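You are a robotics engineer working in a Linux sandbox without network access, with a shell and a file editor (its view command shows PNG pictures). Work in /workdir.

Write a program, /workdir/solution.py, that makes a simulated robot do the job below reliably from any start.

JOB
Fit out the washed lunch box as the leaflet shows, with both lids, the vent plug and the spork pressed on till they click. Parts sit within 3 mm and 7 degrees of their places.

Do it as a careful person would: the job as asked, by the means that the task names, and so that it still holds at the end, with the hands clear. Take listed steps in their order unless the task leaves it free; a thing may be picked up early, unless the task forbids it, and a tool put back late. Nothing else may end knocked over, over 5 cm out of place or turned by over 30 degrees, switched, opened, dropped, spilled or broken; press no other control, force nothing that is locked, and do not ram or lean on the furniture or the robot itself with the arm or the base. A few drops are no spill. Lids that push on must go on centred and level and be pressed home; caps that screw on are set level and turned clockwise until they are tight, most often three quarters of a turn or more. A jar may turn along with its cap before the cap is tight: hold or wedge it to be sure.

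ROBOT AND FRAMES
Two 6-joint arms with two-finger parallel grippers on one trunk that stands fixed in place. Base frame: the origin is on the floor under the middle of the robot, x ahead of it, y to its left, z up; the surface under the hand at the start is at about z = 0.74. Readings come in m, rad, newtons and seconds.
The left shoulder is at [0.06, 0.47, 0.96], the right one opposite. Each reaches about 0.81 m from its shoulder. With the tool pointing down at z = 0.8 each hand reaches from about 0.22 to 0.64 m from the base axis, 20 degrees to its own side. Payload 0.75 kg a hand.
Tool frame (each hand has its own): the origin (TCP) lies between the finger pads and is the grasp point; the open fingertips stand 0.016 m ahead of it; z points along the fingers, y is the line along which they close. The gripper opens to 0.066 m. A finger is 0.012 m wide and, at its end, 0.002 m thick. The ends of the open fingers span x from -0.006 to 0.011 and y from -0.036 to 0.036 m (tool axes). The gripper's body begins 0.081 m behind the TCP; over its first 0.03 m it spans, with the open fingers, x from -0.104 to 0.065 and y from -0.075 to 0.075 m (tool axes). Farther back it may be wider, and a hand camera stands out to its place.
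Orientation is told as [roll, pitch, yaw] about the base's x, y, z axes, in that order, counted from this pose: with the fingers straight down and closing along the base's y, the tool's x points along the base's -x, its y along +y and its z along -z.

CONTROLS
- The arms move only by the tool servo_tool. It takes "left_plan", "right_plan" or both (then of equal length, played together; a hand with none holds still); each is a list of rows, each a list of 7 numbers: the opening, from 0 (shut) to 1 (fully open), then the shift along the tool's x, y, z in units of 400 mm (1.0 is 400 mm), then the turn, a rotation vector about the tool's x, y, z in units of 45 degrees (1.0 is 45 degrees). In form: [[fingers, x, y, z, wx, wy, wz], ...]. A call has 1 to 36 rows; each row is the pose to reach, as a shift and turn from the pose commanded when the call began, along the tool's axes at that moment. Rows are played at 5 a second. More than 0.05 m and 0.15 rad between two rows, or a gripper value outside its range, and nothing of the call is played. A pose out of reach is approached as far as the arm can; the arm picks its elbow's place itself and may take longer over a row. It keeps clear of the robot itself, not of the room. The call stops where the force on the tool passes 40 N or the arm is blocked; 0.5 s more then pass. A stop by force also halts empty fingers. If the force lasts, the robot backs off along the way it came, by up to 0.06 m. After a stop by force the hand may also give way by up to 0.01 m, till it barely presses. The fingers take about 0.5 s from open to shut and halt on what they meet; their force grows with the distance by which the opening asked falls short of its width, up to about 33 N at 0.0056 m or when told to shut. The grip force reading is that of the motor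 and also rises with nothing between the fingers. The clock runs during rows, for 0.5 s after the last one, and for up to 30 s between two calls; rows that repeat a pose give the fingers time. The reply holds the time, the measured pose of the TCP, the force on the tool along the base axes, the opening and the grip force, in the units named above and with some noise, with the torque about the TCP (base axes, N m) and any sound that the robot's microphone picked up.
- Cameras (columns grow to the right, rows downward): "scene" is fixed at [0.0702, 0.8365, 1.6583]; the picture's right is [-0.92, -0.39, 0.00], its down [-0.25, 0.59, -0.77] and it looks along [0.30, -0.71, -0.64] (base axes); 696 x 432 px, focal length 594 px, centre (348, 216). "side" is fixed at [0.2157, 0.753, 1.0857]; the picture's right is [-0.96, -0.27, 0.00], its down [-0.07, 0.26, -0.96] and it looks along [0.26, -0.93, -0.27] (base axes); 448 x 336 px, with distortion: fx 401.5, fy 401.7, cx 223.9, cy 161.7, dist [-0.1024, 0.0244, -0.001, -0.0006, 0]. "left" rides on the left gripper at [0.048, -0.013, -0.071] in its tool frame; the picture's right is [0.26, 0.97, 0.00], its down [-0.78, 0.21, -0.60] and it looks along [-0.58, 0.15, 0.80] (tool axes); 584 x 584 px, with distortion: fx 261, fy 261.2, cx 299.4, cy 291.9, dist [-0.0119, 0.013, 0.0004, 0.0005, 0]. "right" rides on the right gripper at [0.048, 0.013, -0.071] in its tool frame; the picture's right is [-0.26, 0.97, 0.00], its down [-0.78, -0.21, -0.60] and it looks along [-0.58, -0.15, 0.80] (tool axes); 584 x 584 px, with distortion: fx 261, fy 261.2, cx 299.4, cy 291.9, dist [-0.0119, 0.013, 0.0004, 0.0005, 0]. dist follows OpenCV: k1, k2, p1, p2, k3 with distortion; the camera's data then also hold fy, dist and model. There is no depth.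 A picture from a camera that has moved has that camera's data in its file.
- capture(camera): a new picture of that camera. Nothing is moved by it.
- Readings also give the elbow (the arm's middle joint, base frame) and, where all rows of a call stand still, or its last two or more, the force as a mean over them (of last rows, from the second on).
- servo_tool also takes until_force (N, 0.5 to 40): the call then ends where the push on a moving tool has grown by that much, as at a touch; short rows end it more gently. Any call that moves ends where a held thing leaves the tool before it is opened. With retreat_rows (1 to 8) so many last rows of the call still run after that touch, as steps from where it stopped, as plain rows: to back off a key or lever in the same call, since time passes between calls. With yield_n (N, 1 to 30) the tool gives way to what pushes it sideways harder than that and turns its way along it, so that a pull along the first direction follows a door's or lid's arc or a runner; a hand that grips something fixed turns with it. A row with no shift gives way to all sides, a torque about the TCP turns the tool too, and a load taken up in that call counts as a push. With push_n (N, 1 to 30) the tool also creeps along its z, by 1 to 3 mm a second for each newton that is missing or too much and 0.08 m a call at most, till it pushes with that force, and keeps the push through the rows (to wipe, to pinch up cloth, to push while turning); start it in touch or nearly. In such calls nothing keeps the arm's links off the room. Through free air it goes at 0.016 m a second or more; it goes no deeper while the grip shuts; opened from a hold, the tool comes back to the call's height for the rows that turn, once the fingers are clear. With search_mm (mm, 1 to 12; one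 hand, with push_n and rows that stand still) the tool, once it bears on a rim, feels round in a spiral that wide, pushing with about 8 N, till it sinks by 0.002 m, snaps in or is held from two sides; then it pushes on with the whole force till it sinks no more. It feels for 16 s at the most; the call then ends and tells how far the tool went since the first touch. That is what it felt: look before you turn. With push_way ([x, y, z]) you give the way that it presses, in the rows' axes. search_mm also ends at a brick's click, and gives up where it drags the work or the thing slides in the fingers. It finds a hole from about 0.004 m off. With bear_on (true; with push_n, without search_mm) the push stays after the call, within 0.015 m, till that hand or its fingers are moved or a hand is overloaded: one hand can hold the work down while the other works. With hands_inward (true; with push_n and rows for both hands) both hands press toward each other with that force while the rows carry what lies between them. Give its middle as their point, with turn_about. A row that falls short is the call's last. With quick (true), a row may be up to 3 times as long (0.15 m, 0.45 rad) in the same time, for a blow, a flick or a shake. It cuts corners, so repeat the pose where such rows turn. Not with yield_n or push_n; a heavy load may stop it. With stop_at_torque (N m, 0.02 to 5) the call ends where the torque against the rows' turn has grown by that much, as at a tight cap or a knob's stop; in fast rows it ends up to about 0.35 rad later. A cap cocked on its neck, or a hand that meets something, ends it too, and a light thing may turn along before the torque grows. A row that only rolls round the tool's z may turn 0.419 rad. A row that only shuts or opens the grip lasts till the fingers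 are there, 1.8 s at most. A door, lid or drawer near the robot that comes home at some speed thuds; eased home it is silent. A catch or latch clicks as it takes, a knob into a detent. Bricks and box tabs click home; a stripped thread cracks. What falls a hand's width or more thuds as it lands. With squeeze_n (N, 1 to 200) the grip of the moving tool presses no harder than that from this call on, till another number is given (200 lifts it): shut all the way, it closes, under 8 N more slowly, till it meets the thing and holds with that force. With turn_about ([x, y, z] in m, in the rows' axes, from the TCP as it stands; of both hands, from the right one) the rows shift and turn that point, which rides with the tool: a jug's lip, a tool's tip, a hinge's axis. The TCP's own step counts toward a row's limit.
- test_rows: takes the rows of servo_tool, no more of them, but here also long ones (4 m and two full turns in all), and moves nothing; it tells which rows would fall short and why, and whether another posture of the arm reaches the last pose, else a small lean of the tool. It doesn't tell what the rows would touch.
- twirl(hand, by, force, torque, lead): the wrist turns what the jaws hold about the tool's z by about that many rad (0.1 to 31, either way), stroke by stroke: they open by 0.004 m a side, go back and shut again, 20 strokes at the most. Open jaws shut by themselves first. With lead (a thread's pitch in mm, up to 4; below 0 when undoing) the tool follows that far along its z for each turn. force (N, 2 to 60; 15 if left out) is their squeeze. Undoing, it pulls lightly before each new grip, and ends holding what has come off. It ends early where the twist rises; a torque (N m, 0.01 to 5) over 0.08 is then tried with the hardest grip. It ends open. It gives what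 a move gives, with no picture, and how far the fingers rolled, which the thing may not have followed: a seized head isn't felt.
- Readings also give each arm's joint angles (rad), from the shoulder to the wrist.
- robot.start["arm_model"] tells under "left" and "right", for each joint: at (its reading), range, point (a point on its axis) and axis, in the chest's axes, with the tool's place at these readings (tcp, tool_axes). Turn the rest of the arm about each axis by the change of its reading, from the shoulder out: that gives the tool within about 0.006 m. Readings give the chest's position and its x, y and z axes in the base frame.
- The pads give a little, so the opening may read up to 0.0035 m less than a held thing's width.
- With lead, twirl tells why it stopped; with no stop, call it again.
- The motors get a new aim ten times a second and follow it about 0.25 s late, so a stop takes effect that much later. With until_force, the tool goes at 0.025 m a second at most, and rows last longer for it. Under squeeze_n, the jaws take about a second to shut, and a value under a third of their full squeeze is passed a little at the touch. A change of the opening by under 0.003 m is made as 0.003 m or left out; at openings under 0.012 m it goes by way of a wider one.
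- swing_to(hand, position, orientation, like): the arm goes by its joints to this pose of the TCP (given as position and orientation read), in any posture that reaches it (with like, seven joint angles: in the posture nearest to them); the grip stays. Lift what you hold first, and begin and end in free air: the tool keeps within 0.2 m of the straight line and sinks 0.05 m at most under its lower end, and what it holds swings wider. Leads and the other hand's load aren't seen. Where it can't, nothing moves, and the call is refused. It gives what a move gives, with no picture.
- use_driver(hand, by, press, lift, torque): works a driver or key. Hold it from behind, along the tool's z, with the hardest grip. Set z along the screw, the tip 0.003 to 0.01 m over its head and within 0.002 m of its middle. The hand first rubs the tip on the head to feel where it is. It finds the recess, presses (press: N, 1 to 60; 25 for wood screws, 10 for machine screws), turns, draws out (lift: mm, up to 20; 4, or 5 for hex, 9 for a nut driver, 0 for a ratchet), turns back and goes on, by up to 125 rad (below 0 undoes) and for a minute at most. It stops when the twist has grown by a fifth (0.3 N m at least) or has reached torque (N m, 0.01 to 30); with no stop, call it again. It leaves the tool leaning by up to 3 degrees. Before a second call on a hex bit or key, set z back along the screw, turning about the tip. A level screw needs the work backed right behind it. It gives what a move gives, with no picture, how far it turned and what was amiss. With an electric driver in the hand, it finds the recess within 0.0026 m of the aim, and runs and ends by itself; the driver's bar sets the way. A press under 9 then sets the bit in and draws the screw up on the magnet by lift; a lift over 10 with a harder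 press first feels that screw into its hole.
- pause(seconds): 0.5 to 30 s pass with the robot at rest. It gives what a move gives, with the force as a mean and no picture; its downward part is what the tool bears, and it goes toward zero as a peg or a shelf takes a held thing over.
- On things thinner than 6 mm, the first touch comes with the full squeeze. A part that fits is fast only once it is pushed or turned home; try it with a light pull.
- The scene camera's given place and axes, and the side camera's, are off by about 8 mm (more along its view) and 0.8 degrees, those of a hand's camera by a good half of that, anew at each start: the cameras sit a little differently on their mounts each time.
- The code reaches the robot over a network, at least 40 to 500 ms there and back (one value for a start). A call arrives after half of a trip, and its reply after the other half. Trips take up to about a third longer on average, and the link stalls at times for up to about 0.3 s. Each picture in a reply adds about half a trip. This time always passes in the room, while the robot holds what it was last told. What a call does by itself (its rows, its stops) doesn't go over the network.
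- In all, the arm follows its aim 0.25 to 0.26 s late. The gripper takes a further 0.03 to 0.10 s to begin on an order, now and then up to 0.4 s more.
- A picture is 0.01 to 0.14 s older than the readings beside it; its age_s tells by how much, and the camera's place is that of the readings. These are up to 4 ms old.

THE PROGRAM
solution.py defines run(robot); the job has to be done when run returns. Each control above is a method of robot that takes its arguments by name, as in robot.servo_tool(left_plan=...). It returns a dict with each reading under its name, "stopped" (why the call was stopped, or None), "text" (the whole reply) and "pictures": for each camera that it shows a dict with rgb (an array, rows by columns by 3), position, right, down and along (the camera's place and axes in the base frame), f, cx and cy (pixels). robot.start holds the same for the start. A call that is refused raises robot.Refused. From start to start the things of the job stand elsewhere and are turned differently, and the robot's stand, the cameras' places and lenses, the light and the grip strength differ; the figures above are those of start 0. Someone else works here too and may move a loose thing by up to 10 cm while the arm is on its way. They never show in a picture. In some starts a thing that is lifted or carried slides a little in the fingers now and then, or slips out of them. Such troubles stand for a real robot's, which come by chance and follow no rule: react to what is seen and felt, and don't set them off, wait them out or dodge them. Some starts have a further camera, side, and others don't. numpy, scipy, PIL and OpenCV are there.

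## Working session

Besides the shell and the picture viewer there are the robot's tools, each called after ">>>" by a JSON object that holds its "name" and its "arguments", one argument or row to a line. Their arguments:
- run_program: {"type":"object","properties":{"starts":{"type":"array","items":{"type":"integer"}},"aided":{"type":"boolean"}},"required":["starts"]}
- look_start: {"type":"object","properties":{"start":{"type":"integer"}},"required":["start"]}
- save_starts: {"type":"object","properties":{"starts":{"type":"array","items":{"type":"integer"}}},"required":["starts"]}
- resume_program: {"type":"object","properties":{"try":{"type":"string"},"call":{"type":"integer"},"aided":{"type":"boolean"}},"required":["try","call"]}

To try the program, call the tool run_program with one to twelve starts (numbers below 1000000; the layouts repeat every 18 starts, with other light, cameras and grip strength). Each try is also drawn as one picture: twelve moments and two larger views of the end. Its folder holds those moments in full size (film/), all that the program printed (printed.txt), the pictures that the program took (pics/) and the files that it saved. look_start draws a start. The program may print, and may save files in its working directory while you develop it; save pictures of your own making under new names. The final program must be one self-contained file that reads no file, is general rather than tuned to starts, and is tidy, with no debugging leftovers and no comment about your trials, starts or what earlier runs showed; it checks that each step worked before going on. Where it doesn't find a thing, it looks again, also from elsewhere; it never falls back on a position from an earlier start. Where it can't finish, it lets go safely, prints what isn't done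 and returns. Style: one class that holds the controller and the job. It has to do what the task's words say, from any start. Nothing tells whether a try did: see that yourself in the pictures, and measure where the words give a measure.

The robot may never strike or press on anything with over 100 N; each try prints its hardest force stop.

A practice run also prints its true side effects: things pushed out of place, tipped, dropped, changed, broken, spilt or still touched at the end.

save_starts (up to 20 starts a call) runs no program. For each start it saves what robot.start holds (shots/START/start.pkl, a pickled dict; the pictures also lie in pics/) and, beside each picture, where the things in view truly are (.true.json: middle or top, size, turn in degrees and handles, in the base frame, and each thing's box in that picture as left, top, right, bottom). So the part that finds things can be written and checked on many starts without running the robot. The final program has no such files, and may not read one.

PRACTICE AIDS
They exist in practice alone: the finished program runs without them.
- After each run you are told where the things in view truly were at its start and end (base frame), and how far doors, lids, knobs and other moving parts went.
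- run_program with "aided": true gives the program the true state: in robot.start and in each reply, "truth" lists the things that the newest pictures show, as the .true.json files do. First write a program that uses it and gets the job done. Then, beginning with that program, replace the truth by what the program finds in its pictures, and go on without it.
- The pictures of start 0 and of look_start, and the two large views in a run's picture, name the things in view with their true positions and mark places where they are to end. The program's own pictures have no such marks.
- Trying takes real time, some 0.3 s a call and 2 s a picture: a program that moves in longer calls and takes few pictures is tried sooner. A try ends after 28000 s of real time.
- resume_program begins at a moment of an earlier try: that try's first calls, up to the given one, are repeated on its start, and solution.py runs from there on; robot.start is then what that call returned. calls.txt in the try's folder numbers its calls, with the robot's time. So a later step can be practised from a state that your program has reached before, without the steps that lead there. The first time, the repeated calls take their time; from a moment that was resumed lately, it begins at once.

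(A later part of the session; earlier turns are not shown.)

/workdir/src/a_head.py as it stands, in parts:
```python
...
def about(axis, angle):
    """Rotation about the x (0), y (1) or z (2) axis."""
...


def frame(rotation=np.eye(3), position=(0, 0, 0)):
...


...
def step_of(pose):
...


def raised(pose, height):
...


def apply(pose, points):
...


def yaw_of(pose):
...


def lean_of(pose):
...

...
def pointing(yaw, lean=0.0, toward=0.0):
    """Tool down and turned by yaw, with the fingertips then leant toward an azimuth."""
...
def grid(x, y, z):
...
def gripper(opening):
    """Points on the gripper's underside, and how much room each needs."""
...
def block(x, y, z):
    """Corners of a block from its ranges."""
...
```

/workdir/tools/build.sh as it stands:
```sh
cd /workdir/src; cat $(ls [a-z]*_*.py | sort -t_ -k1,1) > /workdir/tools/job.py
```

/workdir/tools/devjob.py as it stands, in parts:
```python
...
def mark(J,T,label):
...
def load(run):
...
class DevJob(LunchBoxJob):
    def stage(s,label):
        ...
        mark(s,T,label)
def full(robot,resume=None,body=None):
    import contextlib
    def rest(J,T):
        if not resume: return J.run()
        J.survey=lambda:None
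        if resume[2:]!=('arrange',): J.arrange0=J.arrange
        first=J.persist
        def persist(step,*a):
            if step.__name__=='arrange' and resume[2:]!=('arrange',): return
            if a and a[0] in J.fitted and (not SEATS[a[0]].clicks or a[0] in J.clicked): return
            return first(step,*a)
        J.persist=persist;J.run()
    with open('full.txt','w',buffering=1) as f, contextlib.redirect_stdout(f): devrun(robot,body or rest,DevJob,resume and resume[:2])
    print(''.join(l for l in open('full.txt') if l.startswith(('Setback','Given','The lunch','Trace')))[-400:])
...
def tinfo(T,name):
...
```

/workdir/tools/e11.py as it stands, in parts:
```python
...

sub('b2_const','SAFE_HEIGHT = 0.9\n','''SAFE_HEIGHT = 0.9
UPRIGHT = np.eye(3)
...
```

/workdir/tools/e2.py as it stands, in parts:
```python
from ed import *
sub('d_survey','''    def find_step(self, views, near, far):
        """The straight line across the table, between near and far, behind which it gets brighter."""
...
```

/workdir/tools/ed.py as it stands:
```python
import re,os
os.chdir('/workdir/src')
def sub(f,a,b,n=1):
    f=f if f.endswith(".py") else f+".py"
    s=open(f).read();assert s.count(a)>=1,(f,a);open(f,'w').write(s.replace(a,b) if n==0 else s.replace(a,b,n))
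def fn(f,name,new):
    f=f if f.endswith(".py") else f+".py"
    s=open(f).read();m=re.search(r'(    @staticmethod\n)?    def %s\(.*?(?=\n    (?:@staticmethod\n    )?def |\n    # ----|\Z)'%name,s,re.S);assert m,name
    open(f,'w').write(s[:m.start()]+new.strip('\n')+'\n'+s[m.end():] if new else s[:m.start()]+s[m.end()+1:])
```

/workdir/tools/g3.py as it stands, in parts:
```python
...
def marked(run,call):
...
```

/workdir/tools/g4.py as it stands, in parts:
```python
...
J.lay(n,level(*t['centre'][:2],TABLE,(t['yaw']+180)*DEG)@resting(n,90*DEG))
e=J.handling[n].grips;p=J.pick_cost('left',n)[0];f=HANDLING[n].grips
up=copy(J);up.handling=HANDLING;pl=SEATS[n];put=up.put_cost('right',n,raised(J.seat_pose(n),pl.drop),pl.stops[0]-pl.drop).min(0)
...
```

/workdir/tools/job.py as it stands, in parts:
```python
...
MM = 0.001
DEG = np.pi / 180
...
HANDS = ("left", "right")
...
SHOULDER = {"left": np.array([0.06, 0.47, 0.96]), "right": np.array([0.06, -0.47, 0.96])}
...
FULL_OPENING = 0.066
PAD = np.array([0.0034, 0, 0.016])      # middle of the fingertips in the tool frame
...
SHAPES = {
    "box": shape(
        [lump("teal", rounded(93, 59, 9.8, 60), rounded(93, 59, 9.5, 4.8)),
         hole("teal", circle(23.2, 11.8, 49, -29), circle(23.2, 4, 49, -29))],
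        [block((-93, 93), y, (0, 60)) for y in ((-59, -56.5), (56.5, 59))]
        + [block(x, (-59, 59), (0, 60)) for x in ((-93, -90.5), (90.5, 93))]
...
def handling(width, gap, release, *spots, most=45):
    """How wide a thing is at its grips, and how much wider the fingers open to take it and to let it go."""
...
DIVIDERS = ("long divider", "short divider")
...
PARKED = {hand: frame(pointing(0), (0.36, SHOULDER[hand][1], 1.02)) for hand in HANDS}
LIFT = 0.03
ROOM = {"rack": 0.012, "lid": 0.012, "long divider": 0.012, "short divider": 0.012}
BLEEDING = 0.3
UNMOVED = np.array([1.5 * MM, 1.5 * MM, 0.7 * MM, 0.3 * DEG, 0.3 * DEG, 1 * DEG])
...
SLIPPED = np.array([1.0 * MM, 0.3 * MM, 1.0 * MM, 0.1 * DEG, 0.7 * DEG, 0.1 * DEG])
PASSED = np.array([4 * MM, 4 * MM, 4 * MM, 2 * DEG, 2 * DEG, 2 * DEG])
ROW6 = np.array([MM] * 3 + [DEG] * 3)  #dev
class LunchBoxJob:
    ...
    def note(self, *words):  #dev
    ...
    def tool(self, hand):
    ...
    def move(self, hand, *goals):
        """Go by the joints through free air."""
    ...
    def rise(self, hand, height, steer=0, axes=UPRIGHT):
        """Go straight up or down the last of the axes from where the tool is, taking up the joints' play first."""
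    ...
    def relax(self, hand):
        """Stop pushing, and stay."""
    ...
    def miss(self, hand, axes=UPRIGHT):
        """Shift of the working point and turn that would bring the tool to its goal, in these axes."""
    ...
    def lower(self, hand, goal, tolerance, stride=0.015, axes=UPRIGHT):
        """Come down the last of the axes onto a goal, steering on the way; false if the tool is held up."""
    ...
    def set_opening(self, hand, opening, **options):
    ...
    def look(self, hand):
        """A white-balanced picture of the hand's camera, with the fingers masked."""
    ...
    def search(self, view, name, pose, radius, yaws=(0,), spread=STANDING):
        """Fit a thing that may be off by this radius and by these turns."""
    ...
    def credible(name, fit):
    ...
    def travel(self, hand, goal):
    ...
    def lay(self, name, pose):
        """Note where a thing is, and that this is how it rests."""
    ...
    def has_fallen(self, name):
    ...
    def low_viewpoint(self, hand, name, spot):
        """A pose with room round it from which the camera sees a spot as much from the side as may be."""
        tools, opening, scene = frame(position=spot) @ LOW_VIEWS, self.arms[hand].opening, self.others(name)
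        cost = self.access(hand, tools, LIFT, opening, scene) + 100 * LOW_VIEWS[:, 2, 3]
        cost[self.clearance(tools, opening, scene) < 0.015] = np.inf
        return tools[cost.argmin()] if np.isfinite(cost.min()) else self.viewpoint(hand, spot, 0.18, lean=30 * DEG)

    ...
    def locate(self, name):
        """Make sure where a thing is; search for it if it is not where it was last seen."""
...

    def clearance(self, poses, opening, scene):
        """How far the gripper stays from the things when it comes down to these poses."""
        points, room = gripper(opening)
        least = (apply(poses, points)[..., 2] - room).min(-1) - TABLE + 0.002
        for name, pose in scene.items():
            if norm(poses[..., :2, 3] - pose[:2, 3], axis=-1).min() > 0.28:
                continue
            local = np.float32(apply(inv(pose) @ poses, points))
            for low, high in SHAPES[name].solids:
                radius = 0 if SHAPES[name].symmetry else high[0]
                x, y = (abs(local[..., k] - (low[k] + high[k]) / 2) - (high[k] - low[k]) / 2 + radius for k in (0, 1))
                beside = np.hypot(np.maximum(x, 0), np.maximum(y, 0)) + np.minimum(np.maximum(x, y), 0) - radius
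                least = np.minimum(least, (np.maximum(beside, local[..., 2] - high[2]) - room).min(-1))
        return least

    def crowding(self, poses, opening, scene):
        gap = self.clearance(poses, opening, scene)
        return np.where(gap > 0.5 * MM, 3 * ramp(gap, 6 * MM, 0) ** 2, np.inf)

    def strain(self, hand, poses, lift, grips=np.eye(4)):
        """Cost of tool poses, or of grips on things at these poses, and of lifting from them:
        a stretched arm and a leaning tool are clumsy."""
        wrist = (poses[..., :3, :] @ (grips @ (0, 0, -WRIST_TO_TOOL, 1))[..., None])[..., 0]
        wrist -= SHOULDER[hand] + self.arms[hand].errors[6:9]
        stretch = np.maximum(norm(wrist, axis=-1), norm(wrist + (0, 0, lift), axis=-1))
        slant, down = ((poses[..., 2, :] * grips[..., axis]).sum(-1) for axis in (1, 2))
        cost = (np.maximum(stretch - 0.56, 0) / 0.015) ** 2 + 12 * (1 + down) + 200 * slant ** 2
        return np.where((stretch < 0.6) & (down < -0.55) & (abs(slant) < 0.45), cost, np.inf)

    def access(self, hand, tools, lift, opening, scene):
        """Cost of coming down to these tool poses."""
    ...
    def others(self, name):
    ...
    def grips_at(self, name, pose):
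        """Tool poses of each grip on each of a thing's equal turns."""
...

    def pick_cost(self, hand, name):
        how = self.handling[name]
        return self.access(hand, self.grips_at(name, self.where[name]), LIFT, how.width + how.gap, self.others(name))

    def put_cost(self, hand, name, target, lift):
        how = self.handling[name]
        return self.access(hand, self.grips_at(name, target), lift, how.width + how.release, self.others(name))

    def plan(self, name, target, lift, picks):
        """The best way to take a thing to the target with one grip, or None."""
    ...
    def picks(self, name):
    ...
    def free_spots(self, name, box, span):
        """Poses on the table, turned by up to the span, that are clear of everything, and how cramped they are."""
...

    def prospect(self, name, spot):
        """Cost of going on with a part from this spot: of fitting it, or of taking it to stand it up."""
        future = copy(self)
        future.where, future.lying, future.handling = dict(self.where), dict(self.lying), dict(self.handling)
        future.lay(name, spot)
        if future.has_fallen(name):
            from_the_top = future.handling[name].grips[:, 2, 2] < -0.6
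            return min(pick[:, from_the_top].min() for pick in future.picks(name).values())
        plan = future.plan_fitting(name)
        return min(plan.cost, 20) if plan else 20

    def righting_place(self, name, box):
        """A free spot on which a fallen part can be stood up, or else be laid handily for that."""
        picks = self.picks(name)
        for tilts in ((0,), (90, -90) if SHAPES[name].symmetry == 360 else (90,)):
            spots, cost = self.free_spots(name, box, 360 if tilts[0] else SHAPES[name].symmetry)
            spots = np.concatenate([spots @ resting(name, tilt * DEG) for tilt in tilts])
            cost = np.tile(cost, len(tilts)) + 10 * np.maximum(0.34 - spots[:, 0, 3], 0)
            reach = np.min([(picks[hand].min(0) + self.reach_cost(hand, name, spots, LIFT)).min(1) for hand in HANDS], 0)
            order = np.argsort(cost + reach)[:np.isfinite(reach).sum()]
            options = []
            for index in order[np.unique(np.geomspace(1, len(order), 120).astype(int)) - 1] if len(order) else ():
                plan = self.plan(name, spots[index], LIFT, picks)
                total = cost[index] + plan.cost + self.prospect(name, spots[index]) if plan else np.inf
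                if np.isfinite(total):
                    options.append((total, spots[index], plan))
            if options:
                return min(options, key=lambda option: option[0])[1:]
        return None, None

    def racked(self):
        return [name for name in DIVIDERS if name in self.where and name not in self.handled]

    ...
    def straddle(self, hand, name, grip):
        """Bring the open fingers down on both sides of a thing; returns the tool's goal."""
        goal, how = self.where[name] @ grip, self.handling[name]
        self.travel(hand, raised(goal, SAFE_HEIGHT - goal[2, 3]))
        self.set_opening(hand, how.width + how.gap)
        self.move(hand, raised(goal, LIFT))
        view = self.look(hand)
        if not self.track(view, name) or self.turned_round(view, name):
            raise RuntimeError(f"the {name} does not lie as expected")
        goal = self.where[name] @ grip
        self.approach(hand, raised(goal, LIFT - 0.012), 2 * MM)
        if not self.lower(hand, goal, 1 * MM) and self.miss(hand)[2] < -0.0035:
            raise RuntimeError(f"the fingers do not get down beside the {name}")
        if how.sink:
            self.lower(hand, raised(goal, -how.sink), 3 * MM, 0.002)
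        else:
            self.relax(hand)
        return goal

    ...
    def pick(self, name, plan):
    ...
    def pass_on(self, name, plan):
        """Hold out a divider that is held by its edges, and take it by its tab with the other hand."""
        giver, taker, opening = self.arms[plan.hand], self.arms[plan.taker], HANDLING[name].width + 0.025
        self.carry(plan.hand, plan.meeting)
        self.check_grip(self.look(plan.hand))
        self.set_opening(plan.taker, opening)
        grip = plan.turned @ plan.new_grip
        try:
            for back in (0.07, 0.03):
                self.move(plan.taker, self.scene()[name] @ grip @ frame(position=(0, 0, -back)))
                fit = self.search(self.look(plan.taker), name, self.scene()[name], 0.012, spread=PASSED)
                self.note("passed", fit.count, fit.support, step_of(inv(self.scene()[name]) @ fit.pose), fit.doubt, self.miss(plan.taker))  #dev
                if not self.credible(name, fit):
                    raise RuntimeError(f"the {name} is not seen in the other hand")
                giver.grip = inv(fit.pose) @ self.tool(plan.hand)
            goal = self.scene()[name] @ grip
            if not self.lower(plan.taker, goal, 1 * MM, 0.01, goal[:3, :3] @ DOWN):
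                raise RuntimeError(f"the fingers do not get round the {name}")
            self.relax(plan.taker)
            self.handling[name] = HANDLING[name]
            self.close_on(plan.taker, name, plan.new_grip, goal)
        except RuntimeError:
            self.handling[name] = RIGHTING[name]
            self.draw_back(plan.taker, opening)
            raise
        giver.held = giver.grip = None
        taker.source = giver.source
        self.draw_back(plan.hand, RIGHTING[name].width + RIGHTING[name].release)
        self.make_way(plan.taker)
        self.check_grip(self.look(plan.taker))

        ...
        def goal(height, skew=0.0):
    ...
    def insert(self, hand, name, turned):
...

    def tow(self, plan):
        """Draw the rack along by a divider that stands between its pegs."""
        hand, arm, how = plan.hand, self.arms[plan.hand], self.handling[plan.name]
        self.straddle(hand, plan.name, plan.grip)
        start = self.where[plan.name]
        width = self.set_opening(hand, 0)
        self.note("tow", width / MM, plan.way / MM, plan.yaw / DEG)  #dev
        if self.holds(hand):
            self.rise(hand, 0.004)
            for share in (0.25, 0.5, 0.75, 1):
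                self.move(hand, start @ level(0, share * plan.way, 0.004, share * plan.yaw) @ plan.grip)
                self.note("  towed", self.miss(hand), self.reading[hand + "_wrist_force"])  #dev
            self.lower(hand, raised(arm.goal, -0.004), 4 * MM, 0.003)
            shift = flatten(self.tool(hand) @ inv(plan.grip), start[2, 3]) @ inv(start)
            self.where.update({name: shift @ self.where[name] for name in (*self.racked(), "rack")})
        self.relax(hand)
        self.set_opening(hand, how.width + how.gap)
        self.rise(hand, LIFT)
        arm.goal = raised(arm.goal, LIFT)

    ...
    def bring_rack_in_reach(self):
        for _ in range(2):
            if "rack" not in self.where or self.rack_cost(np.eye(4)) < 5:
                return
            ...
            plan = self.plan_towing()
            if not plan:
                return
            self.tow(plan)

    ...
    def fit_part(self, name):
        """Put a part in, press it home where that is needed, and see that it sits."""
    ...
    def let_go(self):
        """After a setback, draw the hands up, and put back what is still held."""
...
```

```bash
cd /workdir; cut -c1-200 runs/037_start15/full.txt | head -90
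```

```text
[143] study long divider [456.6 136.5 742.1] [(415, 90, 90, 2, [0.92, 0.93, 0.92]), (412, 90, 90, 2, [0.92, 0.93, 0.91]), (369, 90, 90, 7, [0.92, 0.88, 0.92]), (368, 90, 90, 8, [0.92, 0.88, 0.92])]
[143] ===== long divider left 0.65 0.0
[147] track long divider 136 0.87 [-0.1  0.1 -0.2  0.1  0.2 -0.2] [0.2 0.1 0.4 0.3 0.2 0.1] 0.14 
[148]     down [ 0.2  0.1 -5.6  0.2  0.2  0.3] [1.2, -1.3, 1.1]
[149]     down [ 1.9 -1.  -0.2 -0.2 -0.2  0.3] [-1.4, 1.4, 1.9]
[150]   lowered 3 [-0.1  0.9 -0.1  0.3  0.3  0.4]
[151]     down [-1.   2.  -7.4  0.5  0.4  0.1] [-0.1, 0.5, 1.2]
[152]     down [ 1.3  0.3 -2.9  0.1 -0.1 -0.1] [-0.9, 0.9, 0.6]
[153]     down [ 2.2 -0.6  0.7 -0.1 -0.4 -0.2] [-2.3, 2.0, 0.5]
[154]   lowered 4 [-0.6  0.9  1.   0.4  0.3 -0.1]
[155]     down [-1.9  1.  -4.   0.4  0.5  0. ] [-1.7, -0.1, 1.3]
[156]     down [-1.2  0.2 -2.   0.3  0.3  0.1] [-1.0, 0.3, 0.8]
[157]     down [-0.6 -0.2 -0.2  0.1  0.1  0.1] [-1.3, 1.3, 0.9]
[157]   lowered 3 [-0.6 -0.2 -0.2  0.1  0.1  0.1]
[158] closed 34.8 [-0.   0.   5.8] -0.25 32.2
[160] grip long divider 117 0.89 [ 0.2  0.1 -0.6  0.2 -0.1  0.7] -0.05 
[162] grip long divider 117 0.9 [-0.  -0.1  0.  -0.   0.  -0. ] 0.01 
[165] passed 115 0.76 [ 2.   0.9 -0.3 -0.1 -0.3 -0.1] [0.2 0.4 0.4 0.3 0.3 0.3] [ 3.4  0.7  0.8 -0.1 -0.2 -0. ]
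[167] passed 129 0.72 [ 0.1 -0.3  0.4 -0.1  0.  -0.1] [0.2 0.3 0.3 0.2 0.2 0.2] [ 1.9  1.4  1.9  0.1 -0.  -0.2]
[168]     down [ -0.5   0.9 -19.3   0.6   0.   -0.2] [-1.8, -3.8, -0.4]
[169]     down [ 1.3  0.4 -9.8  0.6 -0.2 -0.1] [-2.1, -3.0, -0.8]
[170]     down [ 0.7  0.6 -6.5  0.7  0.1  0.1] [-1.8, -4.0, 0.6]
[171]     down [-0.1  0.8 -2.6  0.7  0.1  0.1] [-2.3, -3.1, 0.1]
[172]     down [ 0.   0.8 -1.3  0.7  0.1  0. ] [-1.6, -2.7, 0.2]
[172]   lowered 5 [ 0.   0.8 -1.3  0.7  0.1  0. ]
[174] closed 8.1 [ 0.6 -0.  -0.9] -0.06 32.7
[178]   other 84 0.82 [ 0.2 -0.2  0.2 -0.4 -0.3 -0.5]
[178] grip long divider 80 0.76 [ 0.3 -0.2  0.5 -0.4 -0.3 -0.6] -0.07 
[180]   other 48 0.46 [ 0.1  0.3  1.1  0.  -1.3  0.1]
[180] grip long divider 46 0.44 [ 0.1  0.3  0.2  0.  -0.2  0.6] -0.11 
[180] track box 295 0.94 [ 0.5 -0.1  0.5 -0.1 -0.1 -0. ] [0.1 0.1 0.1 0.1 0.2 0. ] -0.01 
[182]     down [ -0.5  -0.1 -12.8   0.1   0.2   0.1] [0.6, 0.8, 1.1]
[183]     down [-0.4 -0.7 -5.4  0.1  0.2  0.1] [0.4, 0.6, 1.5]
[184]     down [-0.4 -0.7 -2.9  0.1  0.2  0.1] [0.3, 0.3, 1.4]
[185]     down [-0.2  0.1 -0.6  0.1  0.2  0.1] [0.9, 0.8, 0.5]
[185]   lowered 4 [-0.2  0.1 -0.6  0.1  0.2  0.1]
[186]   other 47 0.45 [ 0.1  0.2  1.8  0.  -1.2  0.1]
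[186] grip long divider 45 0.44 [ 0.   0.3  0.2  0.  -0.2  0.7] -0.07 
[186] track box 198 0.87 [-0.2 -0.4 -0.1  0.1  0.1 -0.1] [0.1 0.1 0.1 0.2 0.2 0.1] -0.05 
[186] line up 64.0 [-0.1  0.5 -0.7  0.   0.1  0. ]
[186]   lowered 0 [-0.1  0.5 -0.7  0.   0.1  0. ]
[187]     down [ 0.   0.7 -7.8  0.2  0.   0. ] [-0.5, -0.7, 0.3]
[188]     down [-0.2  0.1 -5.3  0.2  0.   0. ] [-0.1, -0.6, 0.8]
[189]     down [-0.8 -0.6 -2.2  0.   0.2  0. ] [1.3, 0.6, 1.8]
[190]     down [-0.3 -0.3 -0.3  0.   0.2  0.1] [0.2, 0.9, 1.2]
[190]   lowered 4 [-0.3 -0.3 -0.3  0.   0.2  0.1]
[191]   other 47 0.45 [-0.   0.3  0.8  0.  -1.8  0.2]
[191] grip long divider 45 0.43 [ 0.   0.2  0.1  0.  -0.2  0.8] -0.0 
[191] track box 169 0.84 [ 0.2 -0.   0.1  0.1  0.1  0. ] [0.1 0.1 0.1 0.2 0.2 0.1] 0.02 
[193]   other 46 0.45 [-0.   0.4  0.6  0.  -1.5  0.2]
[193] grip long divider 46 0.45 [ 0.1  0.3  0.1  0.1 -0.2  0.7] -0.04 
[193] track box 158 0.82 [-0.  -0.2  0.2 -0.1 -0.   0.1] [0.1 0.1 0.1 0.1 0.2 0.1] 0.02 
[193]   lowered 0 [0.1 0.2 1.1 0.1 0.3 0.3]
[194]     down [ -0.3   0.6 -16.9   0.1   0.3  -0.2] [0.4, 0.7, 0.7]
[195]     down [ -0.5   0.5 -14.1   0.1   0.2  -0.2] [0.3, 0.0, 0.8]
[196]     down [  0.    0.3 -10.1   0.2   0.1   0.1] [-0.2, 1.1, 0.7]
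[197]     down [-0.4 -0.1 -7.6  0.   0.   0.1] [0.3, 1.3, 2.0]
[198]     down [ 0.4  0.5 -4.1  0.2  0.1  0.1] [0.7, 0.2, 1.1]
[199]     down [ 0.4  0.4 -1.  -0.1  0.2 -0. ] [1.0, 0.3, 0.2]
[199]   lowered 6 [ 0.4  0.4 -1.  -0.1  0.2 -0. ]
[200]     down [  0.    0.3 -16.3  -0.3   0.4   0. ] [0.3, 1.0, 0.9]
[201]     down [ 0.2  0.4 -8.5 -0.2  0.3  0.2] [-0.4, 0.8, 1.4]
[202]     down [ 0.6  0.8 -4.7 -0.1  0.2  0.2] [-0.3, -0.6, 1.3]
[203]     down [-0.  -0.2 -2.1 -0.3  0.3  0.1] [-0.4, -0.6, 1.1]
[204]     down [-0.1 -0.1 -1.1 -0.4  0.4  0.1] [0.1, 0.3, 0.9]
[204]   lowered 5 [-0.1 -0.1 -1.1 -0.4  0.4  0.1]
[204] sunk 10.46 [-0.1  0.1 10.1  0.5  0.3 -0.1]
[207] snaps 0
[209] track box 171 0.94 [-1.3  0.8  0.1  0.1 -0.1 -0.9] [0.2 0.2 0.3 0.3 0.1 0.1] -0.2 
[209] measure long divider 129 0.76 129 0.76 [ 0.1 -0.1  0.6  0.4  0.1 -0.1] [0.2 0.3 0.5 0.3 0.3 0.2]
TRUE long divider [11.4  0.2  4. ] 90 tilt 0 [0.744, 0.792]
MARK long divider 210
```

View /workdir/runs/037_start15/film.png

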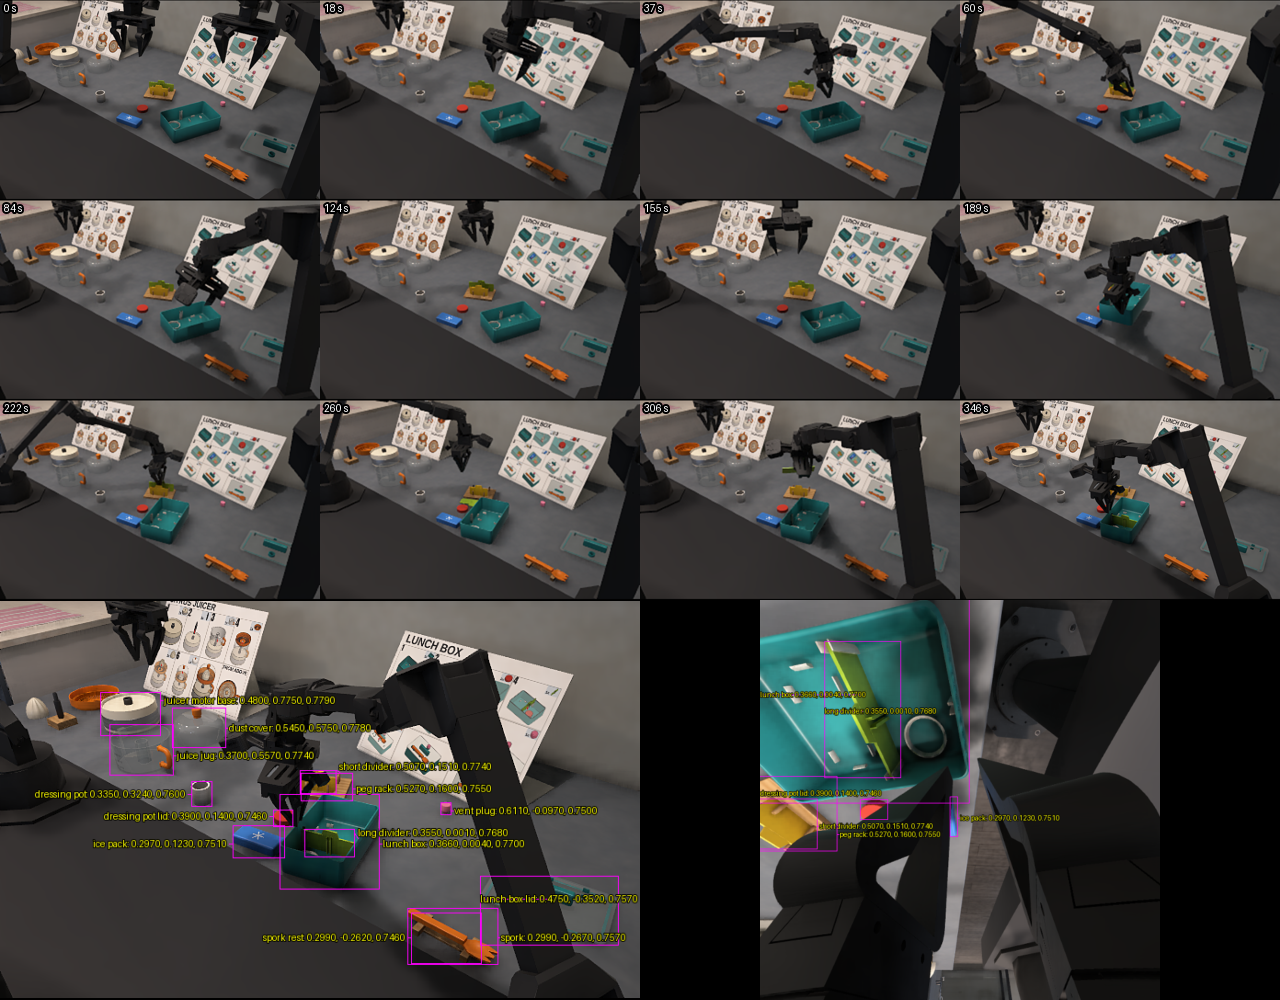

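```bash
cd /workdir/tools; cat > e13.py <<'E'
from ed import *
sub('e_plan','(abs(slant) < 0.45)','(abs(slant) < 0.66)')
fn('e_plan','pick_cost','''
    def pick_cost(self, hand, name):
        """Cost of each grip; of slanting fingers the lower one comes to rest first."""
        how, tools = self.handling[name], self.grips_at(name, self.where[name])
        tools[..., 2, 3] += abs(tools[..., 2, 1]) * how.gap / 2
        return self.access(hand, tools, LIFT, how.width + how.gap, self.others(name))
''')
sub('e_plan','''        if future.has_fallen(name):
            from_the_top''','''        if future.has_fallen(name) and name not in DIVIDERS:
            from_the_top''')
sub('e_plan','''        return min(plan.cost, 20) if plan else 20
''','''        return min(plan.cost, 20) if plan else np.inf if name in DIVIDERS else 20
''')
sub('e_plan','''        for tilts in ((0,), (90, -90) if SHAPES[name].symmetry == 360 else (90,)):
''','''        for tilts in ((90, -90),) if name in DIVIDERS else ((0,), (90,)):
''')
sub('e_plan','''"""A free spot on which a fallen part can be stood up, or else be laid handily for that."""''','''"""A free spot on which a fallen part can be stood up, or else be laid handily for going on."""''')
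sub('f_hand','''        taker.source = giver.source
''','''        spots, cost = self.free_spots(name, self.where["box"], 360)
        taker.source = spots[np.argmin(cost + self.access(plan.taker, spots @ taker.grip, LIFT, opening, self.others(name)))]
''')
sub('f_hand','self.miss(hand)[2] < -0.0035:','self.miss(hand)[2] < -0.0035 - abs(goal[2, 1]) * how.gap / 2:')
E
PYTHONPATH=. python e13.py; sh build.sh
python - <<'E'
s=open('/workdir/tools/devjob.py').read()
s=s.replace("def full(robot,resume=None,body=None):\n","""def find_mark(robot,*runs):
    for f in sorted(f for r in runs for f in glob.glob(f'/workdir/runs/{r}*/marks.pkl')):
        for k,m in pickle.load(open(f,'rb'))['marks'].items():
            r=pickle.loads(m['state']).get('reading')
            if r and np.allclose(r['left_position']+r['right_position'],list(robot.start['left_position'])+list(robot.start['right_position']),atol=1e-3): return f.split('/')[-2],k
    raise SystemExit('no mark')
def full(robot,resume=None,body=None):
""")
open('/workdir/tools/devjob.py','w').write(s)
E
cat > ../solution.py <<'E'
import sys; sys.path.insert(0,'/workdir/tools')
from devjob import *
def body(J,T):
    for n in DIVIDERS:
        if n not in J.handled: continue
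        for a in range(3):
            try:
                J.let_go();J.fit_part(n);J.stage(n);break
            except RuntimeError as e: print('Setback:',n,e);print('NOW',tinfo(T,n));mark(J,T,'setback')
def run(robot): full(robot,find_mark(robot,'036'),body)
E
python -c "
from g3 import *
J,t=marked('036_start13',225);print(type(J.reading['left_position']))"
```

```text
<class 'list'>
```

>>> {"name": "resume_program", "arguments": {
  "try": "036_start13",
  "call": 225,
  "aided": true
}}

```text
start 13: the program ran to its end; ended at 569 s after 166 calls; force stops 0; side effects: none; picture: runs/038_start13/film.png
truly, at the start (base frame, m): lunch box middle [0.527, -0.129, 0.77], turned -85.0 degrees; dressing pot middle [0.307, -0.156, 0.76], turned 178.0 degrees; long divider middle [0.451, 0.134, 0.774], turned -71.0 degrees; short divider middle [0.412, 0.12, 0.774], turned -71.0 degrees; ice pack middle [0.364, -0.024, 0.751], turned -110.0 degrees; dressing pot lid middle [0.606, 0.048, 0.746], turned -38.0 degrees; lunch box lid middle [0.638, -0.382, 0.757], turned 9.0 degrees; vent plug middle [0.339, -0.102, 0.75], turned -150.0 degrees; spork middle [0.408, -0.198, 0.757], turned -93.0 degrees; peg rack middle [0.433, 0.128, 0.755], turned -71.0 degrees; spork rest middle [0.408, -0.193, 0.746], turned -93.0 degrees
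truly, at the end (base frame, m): lunch box middle [0.362, -0.032, 0.77], turned -179.0 degrees; dressing pot middle [0.307, -0.156, 0.76], turned 178.0 degrees; long divider middle [0.351, -0.032, 0.768], turned -89.0 degrees; short divider middle [0.313, -0.032, 0.768], turned -180.0 degrees; ice pack middle [0.284, 0.135, 0.751], turned 180.0 degrees; dressing pot lid middle [0.607, 0.048, 0.746], turned -39.0 degrees; lunch box lid middle [0.638, -0.382, 0.757], turned 9.0 degrees; vent plug middle [0.301, -0.259, 0.75], turned -155.0 degrees; spork middle [0.408, -0.198, 0.757], turned -93.0 degrees; spork rest middle [0.408, -0.193, 0.746], turned -93.0 degrees; peg rack middle [0.436, 0.127, 0.755], turned -71.0 degrees
```

>>> {"name": "resume_program", "arguments": {
  "try": "036_start4",
  "call": 129,
  "aided": true
}}

```text
start 4: the program ran to its end; ended at 502 s after 176 calls; force stops 0; side effects: none; picture: runs/039_start4/film.png
truly, at the start (base frame, m): lunch box middle [0.463, -0.058, 0.77], turned -36.0 degrees; dressing pot middle [0.452, 0.288, 0.76], turned -3.0 degrees; long divider middle [0.556, 0.185, 0.774], turned -83.0 degrees; short divider middle [0.516, 0.18, 0.774], turned -83.0 degrees; ice pack middle [0.316, 0.262, 0.751], turned 156.0 degrees; dressing pot lid middle [0.359, 0.153, 0.746], turned 75.0 degrees; lunch box lid middle [0.644, -0.345, 0.757], turned 79.0 degrees; vent plug middle [0.293, -0.068, 0.75], turned -57.0 degrees; spork middle [0.43, -0.305, 0.757], turned -65.0 degrees; spork rest middle [0.428, -0.3, 0.746], turned -65.0 degrees; peg rack middle [0.537, 0.183, 0.755], turned -83.0 degrees
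truly, at the end (base frame, m): lunch box middle [0.391, 0.03, 0.77], turned 45.0 degrees; dressing pot middle [0.452, 0.288, 0.76], turned -3.0 degrees; long divider middle [0.551, 0.15, 0.768], turned -104.0 degrees; short divider middle [0.425, 0.064, 0.768], turned 44.0 degrees; ice pack middle [0.316, 0.262, 0.751], turned 156.0 degrees; dressing pot lid middle [0.359, 0.153, 0.746], turned 75.0 degrees; lunch box lid middle [0.644, -0.345, 0.757], turned 79.0 degrees; vent plug middle [0.293, -0.068, 0.75], turned -57.0 degrees; spork middle [0.43, -0.305, 0.757], turned -65.0 degrees; peg rack middle [0.541, 0.182, 0.755], turned -82.0 degrees; juice jug middle [0.37, 0.556, 0.774], turned -90.0 degrees; leaflet middle [0.781, 0.025, 0.873], turned -97.0 degrees; dust cover middle [0.545, 0.575, 0.778], turned -90.0 degrees; spork rest middle [0.428, -0.3, 0.746], turned -65.0 degrees; juicer motor base middle [0.48, 0.775, 0.779], turned -90.0 degrees
Setback: long divider there is no way to move the long divider
Setback: long divider there is no way to move the long divider
Setback: long divider there is no way to move the long divider
Setback: short divider the short divider is not seen in the other hand
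```

>>> {"name": "resume_program", "arguments": {
  "try": "036_start9",
  "call": 236,
  "aided": true
}}

```text
start 9: the program ran to its end; ended at 551 s after 135 calls; force stops 0; side effects: none; picture: runs/040_start9/film.png
truly, at the start (base frame, m): lunch box middle [0.534, -0.117, 0.77], turned 108.0 degrees; dressing pot middle [0.287, 0.053, 0.76], turned -167.0 degrees; long divider middle [0.561, 0.163, 0.774], turned -100.0 degrees; short divider middle [0.521, 0.17, 0.774], turned -100.0 degrees; ice pack middle [0.437, 0.318, 0.751], turned 79.0 degrees; dressing pot lid middle [0.438, 0.069, 0.746], turned 35.0 degrees; lunch box lid middle [0.505, -0.392, 0.757], turned -172.0 degrees; vent plug middle [0.348, 0.009, 0.75], turned -65.0 degrees; spork middle [0.342, -0.241, 0.757], turned -93.0 degrees; peg rack middle [0.543, 0.166, 0.755], turned -100.0 degrees; spork rest middle [0.342, -0.236, 0.746], turned -93.0 degrees
truly, at the end (base frame, m): lunch box middle [0.328, 0.03, 0.77], turned -90.0 degrees; dressing pot middle [0.285, 0.202, 0.76], turned -150.0 degrees; long divider middle [0.328, 0.019, 0.768], turned 0.0 degrees; short divider middle [0.328, -0.02, 0.768], turned -90.0 degrees; ice pack middle [0.437, 0.318, 0.751], turned 79.0 degrees; dressing pot lid middle [0.438, 0.069, 0.746], turned 35.0 degrees; lunch box lid middle [0.505, -0.392, 0.757], turned -172.0 degrees; vent plug middle [0.384, 0.202, 0.75], turned -56.0 degrees; spork middle [0.342, -0.241, 0.757], turned -93.0 degrees; spork rest middle [0.342, -0.236, 0.746], turned -93.0 degrees; peg rack middle [0.543, 0.166, 0.755], turned -100.0 degrees
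```

```bash
cd /workdir; for r in 038_start13 039_start4 040_start9; do echo "## $r"; grep -E "study|=====|closed|passed|Setback|NOW|TRUE|sunk|BLOCK|SLID|STOP|grip .* 0\.[0-5]" runs/$r/full.txt | cut -c1-190 | head -50; done
```

```text
## 038_start13
[235] study long divider [420.4 140.7 763.1] [(387, 61, 61, 0, [0.86, 0.96, 0.88]), (387, 61, 61, 0, [0.85, 0.96, 0.89]), (387, 61, 61, 0, [0.85, 0.96, 0.89]), (332, 61, 61, 5, [0.84, 0.9, 0
[235] ===== long divider left 52.37 0.0
[250] closed 34.7 [ 0.4 -0.  -0.4] 0.04 33.3
[252] grip long divider 237 0.98 [ 2.2  0.3 -0.6 -0.4  1.9  1.2] 0.17 
[255] grip long divider 237 0.98 [-0.1 -0.1  0.1 -0.1  0.2 -0. ] 0.22 
[258] passed 172 0.87 [-0.4  0.3 -1.4 -1.   1.9 -0.9] [0.3 0.4 0.4 0.2 0.4 0.5] [ 2.7 -0.7  2.8  0.4  0.2  0.2]
[260] passed 183 0.85 [-0.2  0.3  0.2  0.9 -1.1  0.1] [0.2 0.2 0.2 0.2 0.3 0.3] [ 0.9 -2.2 -1.4 -0.2  0.9 -0.1]
[267] closed 8.2 [0.6 0.  0.5] 1.49 32.5
[273] grip long divider 108 0.83 [ 0.  -0.1  0.1  0.1  0.  -0.3] 0.01 
[281] grip long divider 88 0.68 [ 0.  -0.1  0.   0.2  0.  -0.6] -0.07 
[286] grip long divider 91 0.68 [ 0.  -0.1  0.1  0.1  0.1 -0.7] -0.08 
[288] grip long divider 83 0.63 [ 0.  -0.2  0.1  0.2  0.  -0.6] -0.16 
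[305] sunk 10.36 [-0.6  1.1  9.9  0.7  0.5  0.1]
TRUE long divider [10.   0.8  4. ] 90 tilt 0 [0.744, 0.792]
[322] study short divider [535.3  56.2 745.9] [(357, 90, 90, 1, [0.94, 0.9, 0.89]), (355, 90, 90, 1, [0.94, 0.9, 0.88]), (354, 90, 90, 1, [0.94, 0.89, 0.88]), (134, 89, 89, 0, [0.56, 0.57, 0
[322] ===== short divider left 1.74 -0.0
[336] closed 34.7 [-0.   0.   1.3] -0.42 32.8
[338] grip short divider 102 0.86 [-0.1  0.1 -0.   0.5 -0.6 -0.7] -0.15 
[340] grip short divider 102 0.86 [-0.1 -0.   0.1 -0.  -0.  -0.1] -0.31 
[343] passed 117 0.77 [-0.4 -0.3 -1.2 -1.5  0.5 -0.6] [0.8 0.8 0.7 0.2 0.9 1.2] [-0.7 -0.9  2.   0.6  0.3  0.1]
[345] passed 115 0.83 [ 0.   0.3  0.2  1.1 -0.2  0. ] [0.2 0.3 0.3 0.2 0.3 0.3] [ 1.6 -1.2  0.2  0.1  0.2 -0.2]
[353] closed 2.3 [ 0.2 -0.  -0.8] -0.26 32.9
[357] grip short divider 75 0.96 [-0.  -0.1 -0.4  0.1 -0.3 -0.4] 0.05 
[359] grip short divider 75 0.96 [-0.  -0.1 -0.2  0.   0.2 -0.1] 0.2 
[364] grip short divider 75 0.96 [ 0.  -0.1 -0.2  0.   0.2 -0. ] 0.23 
[369] grip short divider 75 0.97 [ 0.1 -0.1 -0.2  0.   0.1 -0. ] 0.21 
[371] grip short divider 73 0.94 [ 0.1 -0.1 -0.2  0.   0.1 -0. ] 0.21 
[385] sunk 14.12 [-0.2 -0.4 14.   0.1 -0.1 -0.1]
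TRUE short divider [49.  -0.9  4. ] -1 tilt 0 [0.744, 0.792]
## 039_start4
[139] study long divider [547.3 157.5 753.4] [(401, 51, 51, 1, [0.93, 0.88, 0.79]), (401, 51, 51, 1, [0.93, 0.88, 0.79]), (400, 51, 51, 1, [0.93, 0.88, 0.79]), (399, 51, 51, 1, [0.92, 0.88, 
Setback: long divider there is no way to move the long divider
NOW {'centre': [0.549, 0.151, 0.768], 'yaw': -107.0, 'tilt': 52, 'foot_top_z': [0.75, 0.787]}
[151] study long divider [542.8 155.3 761.5] [(411, 52, 52, 0, [0.93, 0.9, 0.87]), (411, 52, 52, 0, [0.93, 0.9, 0.87]), (409, 52, 52, 0, [0.92, 0.9, 0.87]), (388, 52, 52, 4, [0.93, 0.91, 0.8
Setback: long divider there is no way to move the long divider
NOW {'centre': [0.549, 0.151, 0.768], 'yaw': -107.0, 'tilt': 52, 'foot_top_z': [0.75, 0.787]}
[163] study long divider [542.8 155.2 761.3] [(423, 52, 52, 0, [0.92, 0.89, 0.87]), (423, 52, 52, 0, [0.92, 0.89, 0.87]), (421, 52, 52, 0, [0.92, 0.89, 0.87]), (420, 52, 52, 0, [0.91, 0.89, 
Setback: long divider there is no way to move the long divider
NOW {'centre': [0.549, 0.151, 0.768], 'yaw': -107.0, 'tilt': 52, 'foot_top_z': [0.75, 0.787]}
[175] study short divider [481.6 163.4 762.1] [(327, 106, 106, 1, [0.83, 0.93, 0.81]), (54, 36, 36, 8, [0.47, 0.42, 0.27]), (39, 47, 47, 1, [0.25, 0.39, 0.35]), (37, 161, 161, 2, [0.14, 0.44
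[175] ===== short divider left 17.31 -0.0
[189] closed 34.7 [-0.1  0.   1.9] -0.07 32.6
[191] grip short divider 115 0.84 [ 0.6  0.  -0.5  0.7 -0.2  0.2] -0.1 
[196] passed 124 0.79 [-1.2  5.1 -1.4  4.6  0.4 -2.2] [1.4 2.4 2.6 0.2 1.4 1.2] [ 2.7  0.8  0.2  0.1  0.1 -0.4]
[198] passed 83 0.45 [-3.4  4.2 -2.9  3.7  0.4 -1.4] [2.2 2.1 2.  0.2 1.2 1.2] [-0.9 -0.2 -1.7  0.1  0.2 -0.2]
Setback: short divider the short divider is not seen in the other hand
NOW {'centre': [0.397, 0.052, 0.952], 'yaw': 135.0, 'tilt': 36, 'foot_top_z': [0.932, 0.973]}
[228] study short divider [485.7 149.2 742.4] [(388, 105, 105, 1, [0.91, 0.9, 0.89]), (387, 105, 105, 1, [0.91, 0.9, 0.89]), (386, 105, 105, 1, [0.91, 0.9, 0.88]), (385, 105, 105, 1, [0.91, 
[228] ===== short divider left 16.04 -0.0
[244] closed 34.7 [-0.4  0.   2. ] -0.29 32.9
[246] grip short divider 117 0.85 [ 0.4 -0.  -1.2  1.1 -0.3 -0.7] 0.08 
[248] grip short divider 120 0.86 [ 0.1 -0.1 -0.1  0.  -0.1 -0.1] 0.02 
[251] passed 123 0.78 [-0.9  4.6 -0.9  3.7  0.4 -2. ] [1.4 2.3 2.6 0.2 1.4 1.1] [-0.2 -1.4  0.3 -0.   0.1  0.1]
[253] passed 85 0.59 [-4.6  1.9 -0.7  1.5  5.4  0.2] [0.3 0.5 0.4 0.3 0.5 0.5] [-0.6 -0.7 -2.5  0.1  0.5  0.1]
[265] closed 2.3 [-1.4 -0.  -1.4] 5.32 32.9
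[269] grip short divider 50 0.47 [ 0.4 -0.8 -0.7  1.5  1.  -2. ] -0.15 
[271] grip short divider 94 0.82 [ 1.6 -0.8 -1.8 -0.4  3.2 -0.2] 0.59 
[279] grip short divider 91 0.78 [-0.1 -0.  -0.2 -0.1  0.3  0.1] 0.36 
[283] grip short divider 92 0.79 [-0.  -0.  -0.2 -0.1  0.3  0. ] 0.37 
[285] grip short divider 95 0.81 [-0.   0.  -0.1  0.   0.3 -0. ] 0.52 
[299] sunk 12.87 [-1.8 -0.9 12.8  0.1  0.2 -0. ]
TRUE short divider [48.1  0.   4. ] -1 tilt 0 [0.744, 0.792]
## 040_start9
[246] study long divider [511.   44.1 738.6] [(347, 91, 90, 0, [0.94, 0.89, 0.78]), (347, 91, 90, 0, [0.94, 0.89, 0.78]), (346, 91, 90, 0, [0.94, 0.9, 0.77]), (346, 91, 90, 0, [0.94, 0.89, 0
[246] ===== long divider left 3.38 -0.0
[261] closed 34.8 [ 0.5 -0.  -0.8] -0.32 32.5
[263] grip long divider 191 0.9 [ 0.5 -0.1 -0.2  0.2  0.3  1. ] 0.11 
[265] grip long divider 198 0.92 [ 0.1 -0.  -0.1  0.1  0.  -0. ] 0.11 
[268] passed 122 0.62 [-1.6 -4.2  1.8 -4.7  0.3  0.4] [0.4 0.4 0.4 0.2 0.5 0.4] [ 0.8  1.4  0.4  0.2 -0.  -0.2]
[270] passed 138 0.66 [ 0.7  3.  -1.6  4.1 -0.7  0.1] [0.1 0.2 0.2 0.2 0.2 0.2] [-1.4  0.8  0.5 -0.   0.1 -0. ]
[277] closed 8.6 [-0.   0.  -0.5] 0.81 32.8
[281] grip long divider 77 0.57 [ 0.6 -0.1  0.3 -0.3  0.2 -0.1] 0.05 
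[283] grip long divider 128 0.95 [ 0.7 -0.   0.2 -0.8 -0.3 -0.1] -0.01 
[289] grip long divider 128 0.93 [ 0.  -0.   0.   0.  -0.   0.1] -0.13 
[293] grip long divider 129 0.95 [ 0.  -0.   0.   0.1 -0.   0.1] -0.1 
[295] grip long divider 127 0.93 [ 0.  -0.   0.   0.1  0.   0.1] -0.13 
[306] sunk 9.39 [ 0.2  0.8  9.1 -0.1 -0.3 -0. ]
TRUE long divider [11. -1.  4.] 90 tilt 0 [0.744, 0.792]
[323] study short divider [523.4 149.6 775.2] [(278, 1, 0, 1, [0.87, 0.86, 0.85]), (277, 1, 0, 1, [0.87, 0.86, 0.84]), (131, 179, 180, 1, [0.52, 0.71, 0.61]), (127, 179, 180, 1, [0.57, 0.69,
[325] ===== short divider left 0.2 -5.0
[336] closed 2.1 [ 0.8 -0.   1.1] 0.18 33.2
[338] grip short divider 65 0.96 [-0.2 -0.3  0.1 -0.5 -0.6  0.1] 0.14 
[340] grip short divider 58 0.84 [ 0.   0.1  0.   0.  -0.2 -0.1] 0.26 
[346] grip short divider 64 0.93 [-0.1  0.3 -0.   0.1 -0.1 -0.3] 0.08 
[352] grip short divider 56 0.81 [-0.   0.4 -0.  -0.  -0.1 -0.3] -0.18 
[354] grip short divider 52 0.75 [ 0.   0.3 -0.  -0.4 -0.1 -0.2] -0.18 
[365] sunk 10.95 [-1.2 -0.4 10.7 -0.2  0.4  0.1]
TRUE short divider [50.  0.  4.] 0 tilt 0 [0.744, 0.792]
```

```bash
cd /workdir/tools; cat > e14.py <<'E'
from ed import *
sub('b2_const','PASSED = np.array([4 * MM, 4 * MM, 4 * MM, 2 * DEG, 2 * DEG, 2 * DEG])','PASSED = np.array([2 * MM, 2 * MM, 2 * MM, 0.4 * DEG, 0.4 * DEG, 0.4 * DEG])')
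sub('f_hand','''            for back in (0.07, 0.03):
                self.move(plan.taker, self.scene()[name] @ grip @ frame(position=(0, 0, -back)))
                fit = self.search(self.look(plan.taker), name, self.scene()[name], 0.012, spread=PASSED)
                self.note("passed", fit.count, fit.support, step_of(inv(self.scene()[name]) @ fit.pose), fit.doubt, self.miss(plan.taker))  #dev
                if not self.credible(name, fit):
                    raise RuntimeError(f"the {name} is not seen in the other hand")
                giver.grip = inv(fit.pose) @ self.tool(plan.hand)
            goal = self.scene()[name] @ grip
''','''            self.move(plan.taker, *(self.scene()[name] @ grip @ frame(position=(0, 0, -back)) for back in (0.07, 0.035)))
            fit = self.search(self.look(plan.taker), name, self.scene()[name], 0.012, spread=PASSED)
            self.note("passed", fit.count, fit.support, step_of(inv(self.scene()[name]) @ fit.pose), fit.doubt, self.miss(plan.taker))  #dev
            if fit.support < 0.4:
                raise RuntimeError(f"the {name} is not seen in the other hand")
            goal = fit.pose @ grip
''')
sub('e_plan','''    def clearance(self, poses, opening, scene):
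        """How far the gripper stays from the things when it comes down to these poses."""
        points, room = gripper(opening)
''','''    @staticmethod
    def clearance(poses, points, room, scene):
        """How far points that need this room stay from the things when they come down to these poses."""
''')
sub('e_plan','gap = self.clearance(poses, opening, scene)','gap = self.clearance(poses, *gripper(opening), scene)')
sub('d_survey','self.clearance(tools, opening, scene)','self.clearance(tools, *gripper(opening), scene)')
sub('e_plan','''    def prospect(self, name, spot):
        """Cost of going on with a part from this spot: of fitting it, or of taking it to stand it up."""
        future = copy(self)
        future.where, future.lying, future.handling = dict(self.where), dict(self.lying), dict(self.handling)
        future.lay(name, spot)
''','''    def supposing(self, name, pose):
        """A copy of the job in which a part lies at this pose."""
        future = copy(self)
        future.where, future.lying, future.handling = dict(self.where), dict(self.lying), dict(self.handling)
        future.lay(name, pose)
        return future

    def prospect(self, name, spot):
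        """Cost of going on with a part from this spot: of fitting it, or of taking it to stand it up."""
        future = self.supposing(name, spot)
''')
sub('e_plan','''    def racked(self):
''','''    def plan_shoving(self, name):
        """How to push a part that cannot be gripped to where that is easier, along one of its axes; or None."""
        pose, scene, plans = self.where[name], self.others(name), []
        low, high = SHAPES[name].solids[:, 0].min(0), SHAPES[name].solids[:, 1].max(0)
        body = grid(*np.linspace(*SHAPES[name].solids[0], 12).T / MM)
        corners, middle = apply(pose, block(*np.c_[low, high] / MM)), apply(pose, body).mean(0)
        leans, towards = np.mgrid[0:46:15, 0:360:45].reshape(2, -1) * DEG
        for way in yaw_of(pose) + np.arange(4) * np.pi / 2:
            along = about(2, way)[:, 0]
            shifts = frame(position=np.outer(np.linspace(0, SHOVE, 5), along))
            gaps = self.clearance(shifts @ pose, body, 0, scene)
            if gaps.min() < min(gaps[0], 0) - 0.002 or apply(inv(self.table_edge) @ shifts[-1], middle[None])[0, 0] < 0.04:
                continue
            tip = middle + along * (((corners - middle) @ along).min() - 0.008)
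            tip[2] = max(middle[2] - 0.006, apply(pose, body)[:, 2].min() + 0.003)
            tools = np.concatenate([frame(pointing(way + yaw, leans, towards), tip) for yaw in (-np.pi / 2, np.pi / 2)])
            tools = tools @ frame(position=-PAD)
            after = min(30, *(pick.min() for pick in self.supposing(name, shifts[-1] @ pose).picks(name).values()))
            for hand in HANDS:
                costs = (self.access(hand, tools, LIFT, 0, self.scene())
                         + self.access(hand, shifts[1:, None] @ tools, LIFT, 0, scene).max(0))
                plans.append(SimpleNamespace(
                    hand=hand, start=tools[costs.argmin()], shifts=shifts[1:], sink=tip[2] - middle[2] + 0.006,
                    cost=0.1 * costs.min() + after + 100 * norm(middle + SHOVE * along - SHOULDER[hand])))
        return min((plan for plan in plans if np.isfinite(plan.cost)), key=lambda plan: plan.cost, default=None)

    def racked(self):
''')
sub('b2_const','LIFT = 0.03\n','LIFT = 0.03\nSHOVE = 0.06\n')
sub('f_hand','''    def tow(self, plan):
''','''    def shove(self, name):
        """Push a part along with the shut fingertips, and see where it has come to rest."""
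        plan = self.plan_shoving(name)
        if not plan:
            raise RuntimeError(f"there is no way to move the {name}")
        self.note("===== shove", name, plan.hand, plan.cost, plan.start[:3, 3], plan.shifts[-1][:3, 3], lean_of(plan.start) / DEG)  #dev
        hand, start = plan.hand, raised(plan.start, -plan.sink)
        self.set_opening(hand, 0)
        self.travel(hand, raised(plan.start, LIFT))
        self.handled.add(name)
        if self.lower(hand, plan.start, 2 * MM):
            self.lower(hand, start, 4 * MM, 0.003)
            self.move(hand, *(plan.shifts @ start))
            self.note("  shoved", self.miss(hand), self.reading[hand + "_wrist_force"])  #dev
            self.where[name] = plan.shifts[-1] @ self.where[name]
        self.relax(hand)
        self.rise(hand, LIFT)
        self.arms[hand].goal = self.tool(hand)
        self.set_opening(hand, FULL_OPENING / 2)
        self.locate(name)

    def tow(self, plan):
''')
sub('g_job','''        if not plan:
            raise RuntimeError(f"there is no way to move the {name}")
''','''        if not plan:
            return self.shove(name)
''')
E
PYTHONPATH=. python e14.py; sh build.sh; cat > g5.py <<'E'
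from g3 import *
for run,call,n in (('039_start4',139,'long divider'),):
    M=pickle.load(open(f'../runs/{run}/marks.pkl','rb'))['marks'];call=min(k for k,m in M.items() if m['label']=='setback');print(call)
    J,t=marked(run,call);t0=time.time();p=J.plan_shoving(n);print(time.time()-t0,J.where[n],p)
E
python g5.py
```

```text
140
0.0543980598449707 [[-0.3  0.6  0.7  0.5]
 [-1.  -0.2 -0.2  0.2]
 [-0.  -0.8  0.6  0.8]
 [ 0.   0.   0.   1. ]] None
```

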